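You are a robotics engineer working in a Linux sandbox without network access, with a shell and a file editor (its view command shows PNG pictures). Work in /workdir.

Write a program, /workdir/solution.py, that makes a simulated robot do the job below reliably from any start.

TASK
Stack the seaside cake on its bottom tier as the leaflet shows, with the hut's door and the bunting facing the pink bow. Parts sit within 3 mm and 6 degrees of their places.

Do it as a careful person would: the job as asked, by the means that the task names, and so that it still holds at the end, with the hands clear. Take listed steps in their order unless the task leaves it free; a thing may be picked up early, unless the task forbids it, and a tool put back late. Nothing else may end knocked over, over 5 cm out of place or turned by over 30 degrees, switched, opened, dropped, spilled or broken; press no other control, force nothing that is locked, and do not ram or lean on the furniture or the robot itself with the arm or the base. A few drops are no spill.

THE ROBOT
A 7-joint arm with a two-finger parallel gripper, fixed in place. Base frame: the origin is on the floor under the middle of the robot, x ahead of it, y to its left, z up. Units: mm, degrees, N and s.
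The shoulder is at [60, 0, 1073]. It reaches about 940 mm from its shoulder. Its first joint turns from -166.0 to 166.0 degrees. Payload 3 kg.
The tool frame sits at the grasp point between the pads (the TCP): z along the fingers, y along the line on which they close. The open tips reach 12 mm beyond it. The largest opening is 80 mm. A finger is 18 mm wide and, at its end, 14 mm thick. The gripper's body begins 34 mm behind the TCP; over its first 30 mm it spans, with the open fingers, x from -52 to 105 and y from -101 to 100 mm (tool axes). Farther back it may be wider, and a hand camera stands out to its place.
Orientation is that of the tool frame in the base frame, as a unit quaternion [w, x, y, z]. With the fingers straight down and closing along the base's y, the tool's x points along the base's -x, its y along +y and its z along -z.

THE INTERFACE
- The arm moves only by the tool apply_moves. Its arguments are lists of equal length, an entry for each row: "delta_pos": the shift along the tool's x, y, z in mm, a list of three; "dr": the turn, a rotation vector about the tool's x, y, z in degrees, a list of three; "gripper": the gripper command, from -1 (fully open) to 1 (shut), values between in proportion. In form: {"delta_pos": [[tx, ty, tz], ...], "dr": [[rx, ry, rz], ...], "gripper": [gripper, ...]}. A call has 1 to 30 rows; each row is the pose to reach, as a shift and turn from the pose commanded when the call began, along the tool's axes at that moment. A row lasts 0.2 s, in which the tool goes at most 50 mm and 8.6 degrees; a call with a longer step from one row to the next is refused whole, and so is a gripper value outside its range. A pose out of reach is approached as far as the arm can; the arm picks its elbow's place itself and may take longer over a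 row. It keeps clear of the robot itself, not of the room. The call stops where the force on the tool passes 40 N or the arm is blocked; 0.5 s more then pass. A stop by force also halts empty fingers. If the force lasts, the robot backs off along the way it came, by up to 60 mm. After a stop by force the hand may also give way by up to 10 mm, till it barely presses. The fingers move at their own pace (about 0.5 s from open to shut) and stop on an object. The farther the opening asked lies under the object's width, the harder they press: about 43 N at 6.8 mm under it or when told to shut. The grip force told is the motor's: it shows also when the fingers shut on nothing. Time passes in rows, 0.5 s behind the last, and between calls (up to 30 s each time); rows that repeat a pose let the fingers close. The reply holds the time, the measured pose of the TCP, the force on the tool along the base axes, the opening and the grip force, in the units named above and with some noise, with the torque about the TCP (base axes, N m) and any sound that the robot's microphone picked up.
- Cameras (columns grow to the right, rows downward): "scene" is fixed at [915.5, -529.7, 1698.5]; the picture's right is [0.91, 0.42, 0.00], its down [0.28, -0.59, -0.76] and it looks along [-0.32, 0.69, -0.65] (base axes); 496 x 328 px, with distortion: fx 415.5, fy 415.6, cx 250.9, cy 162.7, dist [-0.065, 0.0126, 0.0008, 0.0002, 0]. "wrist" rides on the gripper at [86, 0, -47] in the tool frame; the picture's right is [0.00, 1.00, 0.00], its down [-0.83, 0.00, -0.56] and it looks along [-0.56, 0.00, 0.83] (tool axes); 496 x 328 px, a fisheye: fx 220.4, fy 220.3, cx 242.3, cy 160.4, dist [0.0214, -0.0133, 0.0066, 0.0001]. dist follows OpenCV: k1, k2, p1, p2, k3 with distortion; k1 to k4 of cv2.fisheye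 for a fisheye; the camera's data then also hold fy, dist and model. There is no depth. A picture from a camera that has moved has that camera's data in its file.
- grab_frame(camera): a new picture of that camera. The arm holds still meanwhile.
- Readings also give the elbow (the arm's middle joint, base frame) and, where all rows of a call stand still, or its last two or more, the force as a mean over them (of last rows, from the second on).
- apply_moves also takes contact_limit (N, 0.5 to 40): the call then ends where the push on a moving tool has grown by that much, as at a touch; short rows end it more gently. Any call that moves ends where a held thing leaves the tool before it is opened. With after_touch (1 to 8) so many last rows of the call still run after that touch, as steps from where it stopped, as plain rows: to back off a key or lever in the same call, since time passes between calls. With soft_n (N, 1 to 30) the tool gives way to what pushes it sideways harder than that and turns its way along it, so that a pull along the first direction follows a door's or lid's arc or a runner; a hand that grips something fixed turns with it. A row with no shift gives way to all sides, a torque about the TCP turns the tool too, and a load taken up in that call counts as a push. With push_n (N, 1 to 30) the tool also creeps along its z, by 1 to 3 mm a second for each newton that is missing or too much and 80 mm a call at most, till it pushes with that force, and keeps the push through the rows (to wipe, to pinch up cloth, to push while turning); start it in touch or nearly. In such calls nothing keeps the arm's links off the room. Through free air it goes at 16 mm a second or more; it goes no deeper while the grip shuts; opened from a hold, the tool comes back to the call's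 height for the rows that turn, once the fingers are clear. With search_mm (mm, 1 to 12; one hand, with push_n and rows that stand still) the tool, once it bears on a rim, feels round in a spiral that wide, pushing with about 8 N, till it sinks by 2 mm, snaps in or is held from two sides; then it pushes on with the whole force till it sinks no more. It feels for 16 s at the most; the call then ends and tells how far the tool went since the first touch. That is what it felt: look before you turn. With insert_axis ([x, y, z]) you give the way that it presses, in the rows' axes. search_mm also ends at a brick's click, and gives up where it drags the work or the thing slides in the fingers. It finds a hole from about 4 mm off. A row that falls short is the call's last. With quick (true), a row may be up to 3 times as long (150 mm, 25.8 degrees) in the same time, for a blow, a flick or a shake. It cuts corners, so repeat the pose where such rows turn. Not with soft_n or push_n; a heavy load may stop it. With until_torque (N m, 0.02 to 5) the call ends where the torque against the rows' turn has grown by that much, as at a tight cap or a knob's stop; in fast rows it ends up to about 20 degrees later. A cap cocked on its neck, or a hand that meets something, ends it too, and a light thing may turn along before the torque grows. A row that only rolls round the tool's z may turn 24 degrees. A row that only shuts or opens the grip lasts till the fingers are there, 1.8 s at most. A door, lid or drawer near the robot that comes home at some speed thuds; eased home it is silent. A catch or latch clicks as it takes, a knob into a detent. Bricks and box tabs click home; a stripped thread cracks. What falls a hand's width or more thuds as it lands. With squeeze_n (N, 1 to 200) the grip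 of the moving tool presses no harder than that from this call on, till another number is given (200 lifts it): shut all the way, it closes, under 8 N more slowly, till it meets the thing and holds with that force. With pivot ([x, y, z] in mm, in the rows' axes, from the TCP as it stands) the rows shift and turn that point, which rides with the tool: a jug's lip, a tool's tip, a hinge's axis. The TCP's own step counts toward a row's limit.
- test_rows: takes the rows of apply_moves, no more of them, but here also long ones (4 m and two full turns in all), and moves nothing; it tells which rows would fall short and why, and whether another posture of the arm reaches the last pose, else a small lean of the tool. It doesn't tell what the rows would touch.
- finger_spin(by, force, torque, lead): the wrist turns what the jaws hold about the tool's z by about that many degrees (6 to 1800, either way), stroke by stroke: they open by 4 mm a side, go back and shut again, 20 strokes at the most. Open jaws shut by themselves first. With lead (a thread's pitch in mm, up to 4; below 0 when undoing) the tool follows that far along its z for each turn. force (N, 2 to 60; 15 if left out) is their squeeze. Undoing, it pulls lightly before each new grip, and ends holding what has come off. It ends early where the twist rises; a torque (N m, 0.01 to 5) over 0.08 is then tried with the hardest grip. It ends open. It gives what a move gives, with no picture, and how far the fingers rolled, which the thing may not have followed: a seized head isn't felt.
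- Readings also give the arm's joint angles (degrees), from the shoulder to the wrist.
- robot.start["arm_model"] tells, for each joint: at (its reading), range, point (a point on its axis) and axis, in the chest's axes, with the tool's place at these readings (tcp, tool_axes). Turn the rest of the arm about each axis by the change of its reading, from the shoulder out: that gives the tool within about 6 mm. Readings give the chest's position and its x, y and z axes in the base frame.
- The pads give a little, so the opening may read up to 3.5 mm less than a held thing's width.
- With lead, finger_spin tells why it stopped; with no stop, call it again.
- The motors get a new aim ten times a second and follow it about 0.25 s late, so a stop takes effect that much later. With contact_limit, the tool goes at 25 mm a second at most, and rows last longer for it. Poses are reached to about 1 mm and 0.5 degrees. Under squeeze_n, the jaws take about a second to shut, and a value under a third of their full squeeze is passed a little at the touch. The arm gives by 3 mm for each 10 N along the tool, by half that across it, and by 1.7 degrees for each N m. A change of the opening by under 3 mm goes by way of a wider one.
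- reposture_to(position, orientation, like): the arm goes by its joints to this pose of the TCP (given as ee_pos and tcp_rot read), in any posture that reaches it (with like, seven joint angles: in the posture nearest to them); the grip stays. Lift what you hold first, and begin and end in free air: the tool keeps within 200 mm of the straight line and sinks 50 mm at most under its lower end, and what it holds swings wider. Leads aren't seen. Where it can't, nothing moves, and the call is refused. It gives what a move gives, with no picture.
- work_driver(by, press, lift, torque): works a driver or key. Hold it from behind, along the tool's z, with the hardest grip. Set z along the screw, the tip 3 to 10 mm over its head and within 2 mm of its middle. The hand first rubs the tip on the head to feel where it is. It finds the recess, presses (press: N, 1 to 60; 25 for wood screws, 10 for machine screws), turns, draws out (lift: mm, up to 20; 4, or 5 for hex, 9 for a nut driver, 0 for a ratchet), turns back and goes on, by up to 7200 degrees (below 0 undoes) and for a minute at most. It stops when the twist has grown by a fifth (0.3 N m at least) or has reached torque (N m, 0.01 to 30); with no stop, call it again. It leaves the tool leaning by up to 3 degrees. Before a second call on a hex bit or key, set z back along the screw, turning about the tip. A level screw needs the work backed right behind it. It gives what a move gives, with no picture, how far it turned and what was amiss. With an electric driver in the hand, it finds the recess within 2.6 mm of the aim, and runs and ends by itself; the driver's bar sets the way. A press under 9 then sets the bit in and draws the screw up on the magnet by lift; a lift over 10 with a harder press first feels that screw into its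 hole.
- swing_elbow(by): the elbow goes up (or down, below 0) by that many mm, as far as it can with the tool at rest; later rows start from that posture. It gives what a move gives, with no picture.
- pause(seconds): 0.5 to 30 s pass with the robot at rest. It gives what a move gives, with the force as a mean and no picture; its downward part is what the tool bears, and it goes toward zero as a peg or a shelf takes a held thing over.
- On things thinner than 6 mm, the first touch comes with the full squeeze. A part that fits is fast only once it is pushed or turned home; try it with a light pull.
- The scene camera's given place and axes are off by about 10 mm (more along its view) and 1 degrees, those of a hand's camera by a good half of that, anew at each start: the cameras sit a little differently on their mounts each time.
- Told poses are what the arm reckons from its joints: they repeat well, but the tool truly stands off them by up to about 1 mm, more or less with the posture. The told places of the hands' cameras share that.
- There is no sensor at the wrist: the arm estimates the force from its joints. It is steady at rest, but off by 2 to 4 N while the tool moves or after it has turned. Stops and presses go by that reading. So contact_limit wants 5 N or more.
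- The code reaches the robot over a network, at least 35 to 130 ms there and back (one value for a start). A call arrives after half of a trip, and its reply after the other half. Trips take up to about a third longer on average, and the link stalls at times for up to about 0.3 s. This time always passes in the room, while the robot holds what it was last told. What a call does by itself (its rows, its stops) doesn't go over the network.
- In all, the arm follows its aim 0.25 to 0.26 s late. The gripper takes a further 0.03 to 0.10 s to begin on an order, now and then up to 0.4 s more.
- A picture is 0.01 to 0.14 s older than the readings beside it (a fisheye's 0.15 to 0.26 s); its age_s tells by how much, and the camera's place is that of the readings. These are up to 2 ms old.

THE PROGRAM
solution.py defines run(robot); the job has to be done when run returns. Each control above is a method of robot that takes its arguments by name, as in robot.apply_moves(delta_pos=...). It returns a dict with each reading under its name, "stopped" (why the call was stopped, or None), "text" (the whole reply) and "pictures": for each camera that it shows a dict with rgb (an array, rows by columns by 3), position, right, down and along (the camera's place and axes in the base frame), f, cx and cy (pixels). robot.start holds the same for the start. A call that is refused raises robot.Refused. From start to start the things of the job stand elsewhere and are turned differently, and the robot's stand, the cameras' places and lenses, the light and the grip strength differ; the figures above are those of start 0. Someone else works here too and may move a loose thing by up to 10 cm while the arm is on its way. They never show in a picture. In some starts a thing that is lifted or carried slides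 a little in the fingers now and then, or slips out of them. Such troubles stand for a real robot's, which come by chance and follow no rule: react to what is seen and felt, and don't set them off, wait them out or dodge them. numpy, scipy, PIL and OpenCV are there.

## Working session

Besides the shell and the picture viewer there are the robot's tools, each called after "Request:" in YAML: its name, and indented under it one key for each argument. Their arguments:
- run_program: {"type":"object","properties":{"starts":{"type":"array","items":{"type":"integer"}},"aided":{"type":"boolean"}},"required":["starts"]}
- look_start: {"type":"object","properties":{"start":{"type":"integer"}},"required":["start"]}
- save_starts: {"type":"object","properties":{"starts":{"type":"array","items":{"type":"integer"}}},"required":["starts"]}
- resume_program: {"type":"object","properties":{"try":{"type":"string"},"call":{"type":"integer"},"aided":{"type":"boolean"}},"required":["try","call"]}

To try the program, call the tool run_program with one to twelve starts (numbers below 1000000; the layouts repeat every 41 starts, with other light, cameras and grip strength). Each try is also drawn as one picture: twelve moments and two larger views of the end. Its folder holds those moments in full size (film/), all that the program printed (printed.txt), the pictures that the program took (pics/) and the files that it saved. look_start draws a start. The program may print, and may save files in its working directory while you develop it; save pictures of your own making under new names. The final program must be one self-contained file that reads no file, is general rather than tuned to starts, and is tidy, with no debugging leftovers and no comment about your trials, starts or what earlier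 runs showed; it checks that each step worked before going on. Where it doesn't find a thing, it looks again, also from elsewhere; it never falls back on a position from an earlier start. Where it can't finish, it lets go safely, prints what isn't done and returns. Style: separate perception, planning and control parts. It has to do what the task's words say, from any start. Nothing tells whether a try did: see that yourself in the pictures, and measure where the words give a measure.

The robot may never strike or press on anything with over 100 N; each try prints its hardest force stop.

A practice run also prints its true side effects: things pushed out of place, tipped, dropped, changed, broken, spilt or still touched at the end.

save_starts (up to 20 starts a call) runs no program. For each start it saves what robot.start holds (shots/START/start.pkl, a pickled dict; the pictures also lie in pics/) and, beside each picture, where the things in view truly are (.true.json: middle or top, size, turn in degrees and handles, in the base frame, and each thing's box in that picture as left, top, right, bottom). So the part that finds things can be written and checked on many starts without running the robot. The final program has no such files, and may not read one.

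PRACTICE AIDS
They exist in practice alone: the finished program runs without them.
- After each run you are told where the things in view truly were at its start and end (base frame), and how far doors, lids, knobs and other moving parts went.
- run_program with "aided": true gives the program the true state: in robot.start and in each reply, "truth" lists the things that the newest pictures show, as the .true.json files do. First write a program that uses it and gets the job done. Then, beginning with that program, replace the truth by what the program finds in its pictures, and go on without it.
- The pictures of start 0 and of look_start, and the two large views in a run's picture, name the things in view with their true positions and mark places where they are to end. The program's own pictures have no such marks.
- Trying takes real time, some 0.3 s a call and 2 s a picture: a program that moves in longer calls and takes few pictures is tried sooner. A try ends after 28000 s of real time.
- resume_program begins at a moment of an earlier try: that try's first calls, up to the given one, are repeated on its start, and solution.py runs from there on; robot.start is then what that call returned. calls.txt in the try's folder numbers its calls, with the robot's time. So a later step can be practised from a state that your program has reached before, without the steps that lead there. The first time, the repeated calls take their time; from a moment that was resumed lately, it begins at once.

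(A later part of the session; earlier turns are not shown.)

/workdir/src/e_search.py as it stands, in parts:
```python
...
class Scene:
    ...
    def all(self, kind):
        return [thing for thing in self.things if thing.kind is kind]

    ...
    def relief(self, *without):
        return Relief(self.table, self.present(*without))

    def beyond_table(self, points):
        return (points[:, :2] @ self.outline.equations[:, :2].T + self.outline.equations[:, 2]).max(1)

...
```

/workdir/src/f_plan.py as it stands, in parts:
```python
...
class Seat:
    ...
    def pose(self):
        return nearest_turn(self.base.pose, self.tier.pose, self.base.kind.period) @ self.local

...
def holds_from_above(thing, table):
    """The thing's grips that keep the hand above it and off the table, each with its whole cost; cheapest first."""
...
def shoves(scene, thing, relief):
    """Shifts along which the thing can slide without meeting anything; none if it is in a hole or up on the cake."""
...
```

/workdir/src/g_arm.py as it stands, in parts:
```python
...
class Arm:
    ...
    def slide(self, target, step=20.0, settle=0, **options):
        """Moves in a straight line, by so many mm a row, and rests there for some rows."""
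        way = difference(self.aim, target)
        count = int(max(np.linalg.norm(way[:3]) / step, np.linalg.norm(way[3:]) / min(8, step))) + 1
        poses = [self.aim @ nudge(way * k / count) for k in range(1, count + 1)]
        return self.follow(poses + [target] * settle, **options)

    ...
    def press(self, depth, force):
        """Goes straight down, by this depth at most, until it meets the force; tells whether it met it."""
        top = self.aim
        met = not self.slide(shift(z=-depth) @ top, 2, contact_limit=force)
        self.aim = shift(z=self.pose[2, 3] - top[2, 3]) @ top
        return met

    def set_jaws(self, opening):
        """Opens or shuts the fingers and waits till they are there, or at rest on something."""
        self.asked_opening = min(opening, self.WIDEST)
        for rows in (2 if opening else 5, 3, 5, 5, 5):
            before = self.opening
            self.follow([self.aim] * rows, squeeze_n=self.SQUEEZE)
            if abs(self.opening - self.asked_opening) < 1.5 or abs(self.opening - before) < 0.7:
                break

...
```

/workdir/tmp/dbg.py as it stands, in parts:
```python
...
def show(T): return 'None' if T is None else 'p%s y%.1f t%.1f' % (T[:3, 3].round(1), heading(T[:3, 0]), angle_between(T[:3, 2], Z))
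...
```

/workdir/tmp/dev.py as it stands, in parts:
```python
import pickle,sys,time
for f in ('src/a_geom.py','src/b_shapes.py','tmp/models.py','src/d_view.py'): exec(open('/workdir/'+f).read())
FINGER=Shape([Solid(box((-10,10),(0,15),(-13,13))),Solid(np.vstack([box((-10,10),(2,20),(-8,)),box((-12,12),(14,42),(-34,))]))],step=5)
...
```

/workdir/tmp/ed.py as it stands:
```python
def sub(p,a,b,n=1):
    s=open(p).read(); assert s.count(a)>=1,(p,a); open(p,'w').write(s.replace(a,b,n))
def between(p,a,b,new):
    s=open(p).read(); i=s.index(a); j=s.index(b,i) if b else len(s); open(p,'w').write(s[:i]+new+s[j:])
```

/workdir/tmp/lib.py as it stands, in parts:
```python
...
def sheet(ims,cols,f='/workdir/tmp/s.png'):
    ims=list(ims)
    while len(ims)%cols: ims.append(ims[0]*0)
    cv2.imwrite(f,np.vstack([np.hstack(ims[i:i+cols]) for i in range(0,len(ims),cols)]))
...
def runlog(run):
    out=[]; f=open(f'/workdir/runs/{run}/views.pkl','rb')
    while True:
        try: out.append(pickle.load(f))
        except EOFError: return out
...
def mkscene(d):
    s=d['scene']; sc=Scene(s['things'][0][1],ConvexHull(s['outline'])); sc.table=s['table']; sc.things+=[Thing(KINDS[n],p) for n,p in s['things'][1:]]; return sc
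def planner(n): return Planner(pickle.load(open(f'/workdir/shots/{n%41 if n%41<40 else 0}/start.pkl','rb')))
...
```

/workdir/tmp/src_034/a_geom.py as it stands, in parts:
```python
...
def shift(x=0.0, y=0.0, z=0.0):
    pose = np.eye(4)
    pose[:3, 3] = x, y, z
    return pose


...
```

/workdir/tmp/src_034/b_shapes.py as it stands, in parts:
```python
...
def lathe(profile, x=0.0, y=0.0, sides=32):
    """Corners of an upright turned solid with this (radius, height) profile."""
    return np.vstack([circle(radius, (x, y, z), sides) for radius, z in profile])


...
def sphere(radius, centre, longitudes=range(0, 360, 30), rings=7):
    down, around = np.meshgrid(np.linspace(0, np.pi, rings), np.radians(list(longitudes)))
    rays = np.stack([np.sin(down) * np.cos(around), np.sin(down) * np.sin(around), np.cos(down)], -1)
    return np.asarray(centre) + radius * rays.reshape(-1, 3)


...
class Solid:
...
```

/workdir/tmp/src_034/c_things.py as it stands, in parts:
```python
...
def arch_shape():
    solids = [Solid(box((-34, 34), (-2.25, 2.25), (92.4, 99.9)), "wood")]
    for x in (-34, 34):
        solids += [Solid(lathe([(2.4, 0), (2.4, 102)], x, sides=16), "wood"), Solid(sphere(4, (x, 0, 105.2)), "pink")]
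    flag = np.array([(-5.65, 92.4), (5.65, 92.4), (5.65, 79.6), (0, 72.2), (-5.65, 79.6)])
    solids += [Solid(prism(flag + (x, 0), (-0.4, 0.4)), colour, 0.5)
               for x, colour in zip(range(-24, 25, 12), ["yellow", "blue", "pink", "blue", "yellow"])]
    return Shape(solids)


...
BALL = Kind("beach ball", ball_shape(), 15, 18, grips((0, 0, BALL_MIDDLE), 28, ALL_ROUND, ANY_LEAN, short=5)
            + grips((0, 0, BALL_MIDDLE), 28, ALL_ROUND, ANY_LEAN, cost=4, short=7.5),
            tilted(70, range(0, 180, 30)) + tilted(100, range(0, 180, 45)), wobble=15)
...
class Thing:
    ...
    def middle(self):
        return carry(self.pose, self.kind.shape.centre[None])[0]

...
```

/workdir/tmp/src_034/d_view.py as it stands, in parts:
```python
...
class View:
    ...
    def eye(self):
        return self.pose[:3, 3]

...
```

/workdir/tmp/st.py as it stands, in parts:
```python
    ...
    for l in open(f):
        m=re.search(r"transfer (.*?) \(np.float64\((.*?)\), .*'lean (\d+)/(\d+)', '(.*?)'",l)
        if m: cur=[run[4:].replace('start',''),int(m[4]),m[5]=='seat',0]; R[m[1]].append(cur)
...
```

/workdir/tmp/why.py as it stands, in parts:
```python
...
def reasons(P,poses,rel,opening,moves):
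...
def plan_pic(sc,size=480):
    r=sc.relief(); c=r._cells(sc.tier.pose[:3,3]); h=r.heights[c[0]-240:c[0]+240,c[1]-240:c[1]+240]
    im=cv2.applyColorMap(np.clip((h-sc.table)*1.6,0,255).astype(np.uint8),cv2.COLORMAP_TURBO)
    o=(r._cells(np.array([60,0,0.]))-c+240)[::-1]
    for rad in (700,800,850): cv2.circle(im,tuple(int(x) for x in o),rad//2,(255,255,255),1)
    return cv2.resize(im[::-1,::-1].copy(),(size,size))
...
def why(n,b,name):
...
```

```bash
cd /workdir; cat > tmp/e1.py <<'EOF'
exec(open('/workdir/tmp/ed.py').read())
c,d,e,f,g,h='src/c_things.py','src/d_view.py','src/e_search.py','src/f_plan.py','src/g_arm.py','src/h_job.py'
sub(c,'''        solids += [Solid(lathe([(2.4, 0), (2.4, 102)], x, sides=16), "wood"), Solid(sphere(4, (x, 0, 105.2)), "pink")]
''','''        solids += [Solid(lathe([(2.4, 2), (2.4, 102)], x, sides=16), "wood"), Solid(sphere(4, (x, 0, 105.2)), "pink"),
                   Solid(lathe([(1.2, 0), (2.4, 2), (1, 10)], x, sides=16), "wood", 6)]
''')
between(g,'        top = self.aim\n','    def set_jaws','''        top = self.aim
        met = not self.slide(shift(z=-depth) @ top, 2, contact_limit=force)
        relaxed = shift(z=self.pose[2, 3] - top[2, 3]) @ top
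        if not met:
            self.slide(relaxed, 6)
        self.aim = relaxed
        return met

''')
sub(g,'''"""Goes straight down, by this depth at most, until it meets the force; tells whether it met it."""''','''"""Goes straight down, by this depth at most, until it meets the force, and eases off; tells if it met it."""''')
EOF
python3 tmp/e1.py; awk '/locate beach hut/ {n++} n>=2' runs/035_start317/trace.txt | sed 's/np.float64//' | grep -v -E "gauge|released" | cut -c1-135 | head -50
```

```text
  79.9 locate beach hut [8, 9] True p[544.6 530.1 755.1] y-47.4 t86.4 0.84 ERR [-0.5 -0.1  0.3] y-0 t86 9.7s
  79.9 transfer beach hut ((9.1), 36, 'lean 8/78', 'p[206.8 487.4 804.7] y-27.9 t0.0') 37.8s
 107.9 picked beach hut v 10 w 35.8
 123.1 sight 11 hand [ 2.  -0.2  0.   0.  -0.1  0.1] 0.75 w 35.8 ERR [-0.1 -0.5  0.2] y0 t0
 124.9 SETBACK the beach hut has shifted in the fingers v 11
 136.9 place False False
 144.1 sight 14 hand [-0.9  0.6 -0.6 -0.1 -0.1  0. ] 0.62 w 35.8 ERR [-0.  -0.   0.7] y-0 t86
 146.9 sight 15 hand [ 0.2 -0.5 -0.2  0.1 -0.   0. ] 0.67 w 35.8 ERR [ 0.1 -0.2  1.1] y-0 t86
 151.1 press 8.7 12 False went 2.6 side [0.4 0.2] [-2.3, -2.4, 9.9]
 155.8 place False True
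 155.8 SETBACK the beach hut had to be put back v 15
 180.8 locate beach hut [18, 19] True p[544.2 530.  755.1] y-47.3 t86.5 0.83 ERR [-0.9 -0.1  0.2] y-0 t86 4.2s
 180.8 transfer beach hut ((9.1), 36, 'lean 9/78', 'p[206.6 487.5 804.7] y-27.9 t0.0') 31.1s
 208.4 picked beach hut v 20 w 35.8
 224.0 sight 21 hand [ 2.1 -0.3 -0.4  0.  -0.   0.1] 0.74 w 35.8 ERR [0.5 0.  0.3] y0 t1
 225.7 SETBACK the beach hut has shifted in the fingers v 21
 237.6 place False False
 245.2 sight 24 hand [-0.9  0.5 -0.9 -0.  -0.2 -0.1] 0.63 w 35.8 ERR [-0.2 -0.5  0.8] y-0 t86
 247.9 sight 25 hand [-0.   0.3 -0.3 -0.  -0.1  0. ] 0.66 w 35.8 ERR [ 0.3 -0.8  1.4] y-0 t86
 254.9 press 8.9 12 True went 2.2 side [0.5 0.5] [-0.4, 0.1, -1.4]
 258.8 place False True
 258.8 SETBACK the beach hut had to be put back v 25
 283.8 locate beach hut [28, 29] True p[543.7 530.1 755.3] y-47.5 t86.3 0.83 ERR [-0.4 -1.1  0.6] y-0 t86 4.0s
 283.8 transfer beach hut ((9.0), 36, 'lean 8/78', 'p[206.6 487.4 804.8] y-27.9 t0.0') 24.3s
 310.5 picked beach hut v 30 w 35.8
 325.6 sight 31 hand [ 1.3 -0.3  0.1  0.2 -0.1  0.2] 0.75 w 35.8 ERR [-0.1 -1.1  0.9] y0 t0
 328.1 sight 32 hand [-0.   0.2 -0.2 -0.1  0.1 -0. ] 0.81 w 35.8 ERR [ 0.5 -0.7  0.3] y0 t0
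 333.5 press 24 12 False went 23.3 side [ 1.2 -0.8] [-0.9, 3.2, 4.4]
 338.2 place False True
 351.8 locate beach hut [33, 34] True p[206.3 486.5 803.9] y32.1 t0.3 0.82 ERR [-0.6 -0.4  0.2] y0 t0 6.9s
 351.8 transfer beach hut ((0.5), 32, 'lean 0/0', 'seat') 1.9s
 372.3 picked beach hut v 35 w 31.7
 377.4 sight 36 hand [ 0.   0.6 -0.4 -0.1 -0.6  0.5] 0.81 base [ 0.1 -0.1  0.   0. ] 0.91 w 31.7 ERR [-0.4 -0.9  0.2] y-0 t0
 379.9 sight 37 hand [ 0.5  0.   0.2 -0.1 -0.2 -0. ] 0.85 base [ 0.4  0.1  0.  -0. ] 0.89 w 31.7 ERR [-0.9 -0.8  0.7] y-0 t1
 385.2 press 24 12 False went 22.2 side [0.6 0.2] [-1.9, -0.6, 1.6]
 402.4 locate beach ball [39, 40] True p[575.4 458.8 742.9] y142.9 t70.0 0.90 ERR [ 0.  -0.   0.6] y-6 t70 7.1s
 402.4 transfer beach ball ((8.5), 28, 'lean 6/64', 'seat') 12.9s
 430.2    follow stopped in row 5: the held thing left the tool; the commanded pose is  {} [595.8, 478.9, 798.4] w 0.0
 430.2 SETBACK the beach ball slipped out of the fingers v 41
 443.6 locate beach ball [42, 43] True p[572.3 447.6 742.9] y157.8 t65.8 0.83 ERR [-3.2 -2.4  2.1] y1 t70 2.3s
 459.5 locate beach ball [44, 45] True p[570.6 450.4 743.6] y149.2 t71.3 0.86 ERR [-0.5 -0.3  0.8] y7 t70 7.1s
 459.5 transfer beach ball ((10.8), 28, 'lean 18/53', 'seat') 24.3s
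 485.5 picked beach ball v 46 w 26.3
 494.9    follow stopped in row 2: the held thing left the tool; the commanded pose is  {} [295.8, 482.2, 916.0] w 0.0
 494.9 SETBACK the beach ball slipped out of the fingers v 46
 507.3 locate beach ball [47, 48] True p[307.2 429.1 745.6] y-104.3 t74.0 0.82 ERR [-1.  -0.1  1.8] y2 t70 2.6s
 519.6 locate beach ball [49, 50] True p[307.8 429.9 743.6] y-105.3 t70.7 0.86 ERR [-0.6  0.4  1. ] y1 t70 2.8s
 519.6 transfer beach ball None 0.7s
 519.6 rake beach ball ['p[287.6 476.1 768.2] y135.0 t150.0', 'p[320.9 442.9 768.2] y135.0 t150.0'] 2.8s
 552.3 locate beach ball [51, 52] True p[328.9 410.5 743.4] y-107.1 t70.8 0.89 ERR [-0.4 -0.1  0.7] y-2 t70 2.2s
```

```bash
cd /workdir; awk '/519.6 rake/ {on=1} on' runs/035_start317/trace.txt | sed 's/np.float64//' | cut -c1-135 | head -16; cat tmp/why.py | head -60
```

```text
 519.6 rake beach ball ['p[287.6 476.1 768.2] y135.0 t150.0', 'p[320.9 442.9 768.2] y135.0 t150.0'] 2.8s
 552.3 locate beach ball [51, 52] True p[328.9 410.5 743.4] y-107.1 t70.8 0.89 ERR [-0.4 -0.1  0.7] y-2 t70 2.2s
 552.3 transfer beach ball None 0.4s
 552.3 rake beach ball ['p[304.9 448.1 767.9] y150.0 t150.0', 'p[328.2 434.6 767.9] y150.0 t150.0'] 2.8s
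 585.5 locate beach ball [53, 54] True p[339.9 406.2 743.7] y-104.0 t70.7 0.87 ERR [-0.3 -0.2  1.1] y-1 t70 2.4s
 585.5 transfer beach ball None 0.5s
 585.5 rake beach ball None 0.1s
 585.5 SETBACK there is no way to take hold of the beach ball v 54
 612.1 locate beach ball [57, 58] True p[339.8 406.2 743.1] y-101.9 t70.3 0.89 ERR [-0.4 -0.2  0.7] y1 t70 3.2s
 612.1 transfer beach ball None 0.5s
 612.1 rake beach ball None 0.3s
 612.1 SETBACK there is no way to take hold of the beach ball v 58
 637.0 locate beach ball [61, 62] True p[339.8 406.1 743.3] y-102.8 t70.3 0.87 ERR [-0.4 -0.3  0.9] y0 t70 2.0s
 637.0 transfer beach ball None 0.4s
 637.0 rake beach ball None 0.1s
 637.0 SETBACK there is no way to take hold of the beach ball v 62
import sys; A=sys.argv[1:]; sys.argv=sys.argv[:1]
exec(open('/workdir/tmp/mock.py').read())
from collections import Counter
def reasons(P,poses,rel,opening,moves):
    j,sp=P.kinematics.solve(poses); out=[]
    for k in range(len(poses)):
        why=None
        for m,(b,a) in enumerate([(np.eye(4),np.eye(4))]+moves):
            jj,s=P.kinematics.solve((b@poses[k]@a)[None],j[k:k+1])
            if sp[k]<=0 or s[0]<=0: why='reach%d'%m; break
            tools,pts,ax=P.kinematics.forward(jj); F=np.eye(4); F[:3]=np.stack([np.cross(ax[0,5],ax[0,4]),ax[0,5],ax[0,4],pts[0,4]],-1)
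            w=[]
            if rel.gaps(carry(F,FOREARM_POINTS),12).min()<12: w.append('forearm')
            if rel.gaps(carry(tools,finger_points(opening)),4).min()<2: w.append('finger')
            g=rel.gaps(carry(tools,HAND_POINTS),4)[0]
            if g.min()<4: w.append('hand%s%.0f'%(HAND_POINTS[g.argmin()].round().astype(int).tolist(),g.min()) if V else 'hand')
            if w: why='+'.join(w)+'@%d'%m; break
        out.append(why or 'ok')
    return out
def plan_pic(sc,size=480):
    r=sc.relief(); c=r._cells(sc.tier.pose[:3,3]); h=r.heights[c[0]-240:c[0]+240,c[1]-240:c[1]+240]
    im=cv2.applyColorMap(np.clip((h-sc.table)*1.6,0,255).astype(np.uint8),cv2.COLORMAP_TURBO)
    o=(r._cells(np.array([60,0,0.]))-c+240)[::-1]
    for rad in (700,800,850): cv2.circle(im,tuple(int(x) for x in o),rad//2,(255,255,255),1)
    return cv2.resize(im[::-1,::-1].copy(),(size,size))
V=False
def why(n,b,name):
    sc=b.scene; kind=KINDS[name]; P=b.planner; th=[t for t in b.loose() if t.kind is kind][0]; rel=sc.relief(th)
    spin=turn(Z,heading(th.pose[2,:2])) if kind in (BALL,PILLAR) and th.tilt>3 else np.eye(4)
    gs=[g for g in kind.grips if (th.pose@spin@g.pose)[2,2]<-0.3 and abs((th.pose@spin@g.pose)[2,1])<0.25]
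    tools=np.array([th.pose@spin@g.pose for g in gs]); rs=[]
    for w in {g.width for g in gs}:
        i=[k for k,g in enumerate(gs) if g.width==w]; rs+=list(zip(i,reasons(P,tools[i],rel,w+20,[(np.eye(4),shift(z=-70)),(shift(z=45),np.eye(4))])))
    print(n,name,show(th.pose),'reach %.0f'%np.linalg.norm((th.middle-P.kinematics.shoulder)[:2]),Counter(r for _,r in rs).most_common(12 if V else 8))
    return plan_pic(sc)
if A:
    V=len(A)>1; ims=[]
    for n in eval(A[0]):
        un,log,b=simulate(n); ims.append(why(n,b,un[0]) if un else plan_pic(scene_of(n))); cv2.putText(ims[-1],str(n),(5,25),0,0.8,(255,255,255),2)
    sheet(ims,4)
```

```bash
cd /workdir; cat > tmp/v17.py <<'EOF'
import sys; sys.argv=sys.argv[:1]
exec(open('/workdir/tmp/why.py').read().split('\nif A:')[0])
L=runlog('035_start317'); P=planner(317); V=True
pickle.dump([L[50],L[62]],open('tmp/w317.pkl','wb'))
for i in (50,62):
    sc=mkscene(L[i]); th=sc.all(BALL)[0]; rel=sc.relief(th); gs=holds_from_above(th,sc.table)
    rs=reasons(P,np.array([th.pose@g.pose for g in gs[::3]]),rel,48,[(np.eye(4),shift(z=-70)),(shift(z=45),np.eye(4))])
    print(i,show(th.pose),len(gs),Counter(r.split('[')[0]+r[-2:] for r in rs).most_common(6),'edge',sc.beyond_table(th.middle[None]),len(shoves(sc,th,rel)))
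im=L[62]['p']['rgb'][:,:,::-1]; sheet([plan_pic(sc,496)[60:388],im],2)
EOF
OMP_NUM_THREADS=1 python3 tmp/v17.py
```

```text
50 p [307.21 429.09 745.63] yaw -104.29 tilt 73.98 280 [('finger+hand@0', 49), ('reach0h0', 44), ('finger@0@0', 1)] edge [-89.79688149] 36
62 p [339.84 406.22 743.11] yaw -101.93 tilt 70.35 280 [('reach0h0', 35), ('finger+hand@0', 27), ('hand@0', 17), ('finger@0@0', 15)] edge [-66.75567633] 0
```

View /workdir/tmp/s.png

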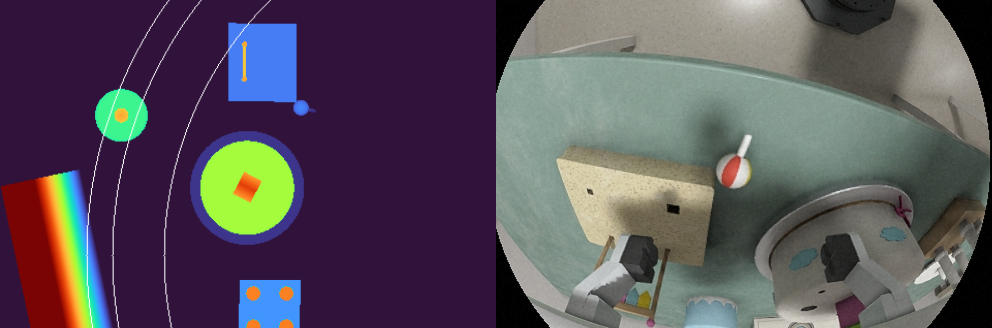

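```bash
cd /workdir; ls; wc -l src/*; cat mk.sh; cat src/a_geom.py src/b_shapes.py
```

```text
mk.sh
pics
runs
shots
solution.py
src
start0
tmp
    91 src/a_geom.py
   142 src/b_shapes.py
   180 src/c_things.py
   184 src/d_view.py
   361 src/e_search.py
   483 src/f_plan.py
   109 src/g_arm.py
   423 src/h_job.py
  1973 total
#!/bin/bash
cd /workdir; if [ "$1" = final ]; then cat src/[a-z]_*.py > solution.py; else cat src/[a-z]_*.py tmp/dbg.py $@ > solution.py; fi
cd /tmp && python3 -c "exec(open('/workdir/solution.py').read())" && wc -l /workdir/solution.py
"""Stacks the seaside cake as its leaflet shows: hut, ball, four pillars, separator plate, top tier, bunting arch.

Perception fits models of the things to the hand camera's pictures. Planning picks grips and routes that keep clear
of what was seen. Control seats each part by touch, checks it by sight, and looks again after any setback.
"""
import itertools
from collections import Counter
from contextlib import suppress
from dataclasses import dataclass, field

import cv2
import numpy as np
from scipy.optimize import least_squares
from scipy.spatial import ConvexHull
from scipy.spatial.transform import Rotation

# ----------------------------------------------------------------------------
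# Geometry (poses are 4 x 4 matrices; mm and degrees)
# ----------------------------------------------------------------------------

X, Y, Z = np.eye(3)


def shift(x=0.0, y=0.0, z=0.0):
    pose = np.eye(4)
    pose[:3, 3] = x, y, z
    return pose


def turn(axis, degrees=1.0):
    pose = np.eye(4)
    pose[:3, :3] = Rotation.from_rotvec(np.asarray(axis, float) * degrees, degrees=True).as_matrix()
    return pose


def nudge(six):
    """The pose made of a shift (first three) and a rotation vector (last three)."""
    return shift(*six[:3]) @ turn(six[3:])


def nudges(sixes):
    poses = np.tile(np.eye(4), (len(sixes), 1, 1))
    poses[:, :3, :3], poses[:, :3, 3] = Rotation.from_rotvec(sixes[:, 3:], degrees=True).as_matrix(), sixes[:, :3]
    return poses


def swing(start, end):
    """The shortest turn that takes one direction to another."""
    return turn(unit(np.cross(start, end)), angle_between(start, end))


def difference(a, b):
    """The nudge that takes pose a to pose b, in the axes of a."""
    step = inverse(a) @ b
    return np.r_[step[:3, 3], Rotation.from_matrix(step[:3, :3]).as_rotvec(degrees=True)]


def inverse(pose):
    return np.linalg.inv(pose)


def carry(pose, points):
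    """Points moved by a pose, or by each of a stack of poses."""
    return points @ np.swapaxes(pose[..., :3, :3], -1, -2) + pose[..., None, :3, 3]


def unit(vectors):
    return vectors / (np.linalg.norm(vectors, axis=-1, keepdims=True) + 1e-12)


def heading(vector):
    return np.degrees(np.arctan2(vector[1], vector[0]))


def angle_between(a, b):
    return np.degrees(np.arccos(np.clip(np.sum(unit(a) * unit(b), axis=-1), -1, 1)))


def wrap(degrees, period=360.0):
    return (degrees + period / 2) % period - period / 2


def tool_pose(position, azimuth, lean=0.0):
    """Fingers pointing down, leant towards the azimuth; the camera rides on the opposite side."""
    return shift(*position) @ turn(Z, azimuth) @ turn(Y, 180 - lean)


def nearest_turn(pose, like, period):
    """The pose, turned about its own z by whole periods so that it points most nearly like another."""
    spin = heading(pose[:3, :3].T @ like[:3, 0])
    return pose @ turn(Z, spin - wrap(spin, period))

# ----------------------------------------------------------------------------
# Models: every thing is a union of convex solids, with marks drawn on them
# ----------------------------------------------------------------------------

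# log(red / green) and log(blue / green) in white light, how far blur may fade them, and their spread
COLOURS = {
    "white": (0.0, 0.0, 1.0, 0.035), "table": (-0.17, -0.025, 0.85, 0.035), "sky": (-0.22, 0.11, 0.75, 0.035),
    "lime": (-0.3, -0.9, 0.4, 0.06), "pink": (0.57, 0.38, 0.25, 0.05), "blue": (-0.58, 0.19, 0.45, 0.05),
    "red": (0.85, -0.1, 0.25, 0.05), "yellow": (0.1, -1.25, 0.3, 0.06), "wood": (0.14, -0.22, 0.75, 0.035),
    "foam": (0.04, -0.16, 0.8, 0.03),
}
COLOUR_INDEX = {name: i for i, name in enumerate(COLOURS)}


def circle(radius, centre, sides=32, u=X, v=Y):
    angles = np.linspace(0, 2 * np.pi, sides, endpoint=False)[:, None]
    return np.asarray(centre) + radius * (np.cos(angles) * u + np.sin(angles) * v)


def lathe(profile, x=0.0, y=0.0, sides=32):
    """Corners of an upright turned solid with this (radius, height) profile."""
    return np.vstack([circle(radius, (x, y, z), sides) for radius, z in profile])


def box(xs, ys, zs):
    return np.array(list(itertools.product(xs, ys, zs)), float)


def prism(outline, ys):
    """Corners of an (x, z) outline drawn out along y."""
    return np.array([(x, y, z) for x, z in outline for y in ys], float)


def sphere(radius, centre, longitudes=range(0, 360, 30), rings=7):
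    down, around = np.meshgrid(np.linspace(0, np.pi, rings), np.radians(list(longitudes)))
    rays = np.stack([np.sin(down) * np.cos(around), np.sin(down) * np.sin(around), np.cos(down)], -1)
    return np.asarray(centre) + radius * rays.reshape(-1, 3)


def spread_out(points, count):
    """Picks points so that each is as far as can be from those before it."""
    picks, gaps = [], np.full(len(points), np.inf)
    for _ in range(count):
        picks.append(gaps.argmax())
        gaps = np.minimum(gaps, np.sum((points - points[picks[-1]]) ** 2, axis=1))
    return picks


class Solid:
    def __init__(self, corners, colour="white", weight=1.0):
        """The weight is how much the solid's edges count when it is fitted to a picture."""
        self.hull = ConvexHull(corners)
        self.planes = np.unique(self.hull.equations.round(5) + 0.0, axis=0)
        self.corners = corners[self.hull.vertices]
        self.centre = (self.corners.min(0) + self.corners.max(0)) / 2
        self.radius = np.linalg.norm(self.corners - self.centre, axis=1).max()
        self.colour, self.weight = COLOUR_INDEX[colour], weight

    def edges(self):
        """Each edge's ends and the normals of the two faces that meet in it."""
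        normals = self.hull.equations[:, :3]
        for i, (triangle, neighbours) in enumerate(zip(self.hull.simplices, self.hull.neighbors)):
            for k, j in enumerate(neighbours):
                if j > i and normals[i] @ normals[j] < 0.99999:
                    yield *self.hull.points[np.delete(triangle, k)], normals[i], normals[j], self.weight

    def distance(self, points):
        """A lower bound of the distance to the solid, negative inside."""
        return (points @ self.planes[:, :3].T + self.planes[:, 3]).max(-1)

    def hits(self, eye, rays):
        """How far from the eye each ray enters the solid; infinite for those that pass it."""
        depths = np.full(len(rays), np.inf)
        towards = self.centre - eye
        near = np.flatnonzero(np.maximum(rays @ towards, 0) ** 2 >= towards @ towards - self.radius ** 2)
        if len(near):
            slope = rays[near] @ self.planes[:, :3].T + 1e-9
            crossing = -(self.planes[:, :3] @ eye + self.planes[:, 3] + 0.15) / slope
            enter, leave = np.where(slope < 0, crossing, 0).max(1), np.where(slope > 0, crossing, np.inf).min(1)
            depths[near] = np.where(enter < leave, enter, np.inf)
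        return depths


@dataclass
class Mark:
    """A closed line on a face: the rim of a hole, or a painted patch."""
    outline: np.ndarray
    normal: np.ndarray
    weight: float = 1.0
    colour: str = ""

    def edges(self):
        for a, b in zip(self.outline, np.roll(self.outline, -1, axis=0)):
            yield a, b, self.normal, self.normal, self.weight


class Shape:
    """Solids and marks, sampled along their edges and over their surface."""

    def __init__(self, solids, marks=(), step=1.5):
        self.solids, self.marks, self.step = solids, marks, step
        self.corners = np.vstack([solid.corners for solid in solids])
        self.corners = self.corners[ConvexHull(self.corners).vertices]
        self.centre = (self.corners.min(0) + self.corners.max(0)) / 2
        self.radius = np.linalg.norm(self.corners - self.centre, axis=1).max()
        self._sample_edges()
        self._sample_surface()

    def distance(self, points):
        return np.min([solid.distance(points) for solid in self.solids], axis=0)

    def _sample_edges(self):
        rows = []
        for source in [*self.solids, *self.marks]:
            for a, b, first, second, weight in source.edges():
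                length = np.linalg.norm(b - a)
                count = max(1, round(length / self.step))
                rows += [np.r_[a + (b - a) * (k + 0.5) / count, unit(b - a), first, second,
                               weight * length / count / self.step, isinstance(source, Mark)] for k in range(count)]
        rows = np.array(rows)
        rows = rows[(self.distance(rows[:, :3]) > -0.15) & (rows[:, 12] > 0)]
        self.edge_points, self.tangents, self.first, self.second = np.split(rows[:, :12], 4, axis=1)
        self.edge_weights, self.drawn = rows[:, 12], rows[:, 13] > 0
        self.sharp = self.drawn | (np.sum(self.first * self.second, axis=1) < 0.8)

    def _sample_surface(self, count=400):
        random = np.random.default_rng(0)
        faces = np.vstack([solid.hull.points[solid.hull.simplices] for solid in self.solids])
        normals = np.vstack([solid.hull.equations[:, :3] for solid in self.solids])
        colours = np.concatenate([[solid.colour] * len(solid.hull.simplices) for solid in self.solids])
        areas = np.linalg.norm(np.cross(faces[:, 1] - faces[:, 0], faces[:, 2] - faces[:, 0]), axis=1)
        picks = random.choice(len(faces), 10 * count, p=areas / areas.sum())
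        points = np.einsum("nk,nkd->nd", random.dirichlet(np.ones(3), len(picks)), faces[picks])
        bare = np.flatnonzero(self.distance(points + 0.3 * normals[picks]) > 0.1)
        bare = bare[spread_out((points + 0.04 * self.radius * normals[picks])[bare], count)]
        self.skin, self.skin_normals, self.skin_colours = points[bare], normals[picks[bare]], colours[picks[bare]]
        for mark in self.marks:
            if mark.colour:
                near = (self.skin > mark.outline.min(0) - 0.7 * np.abs(mark.normal)).all(1) \
                    & (self.skin < mark.outline.max(0) + 0.7 * np.abs(mark.normal)).all(1)
                self.skin_colours[near] = COLOUR_INDEX[mark.colour]
```

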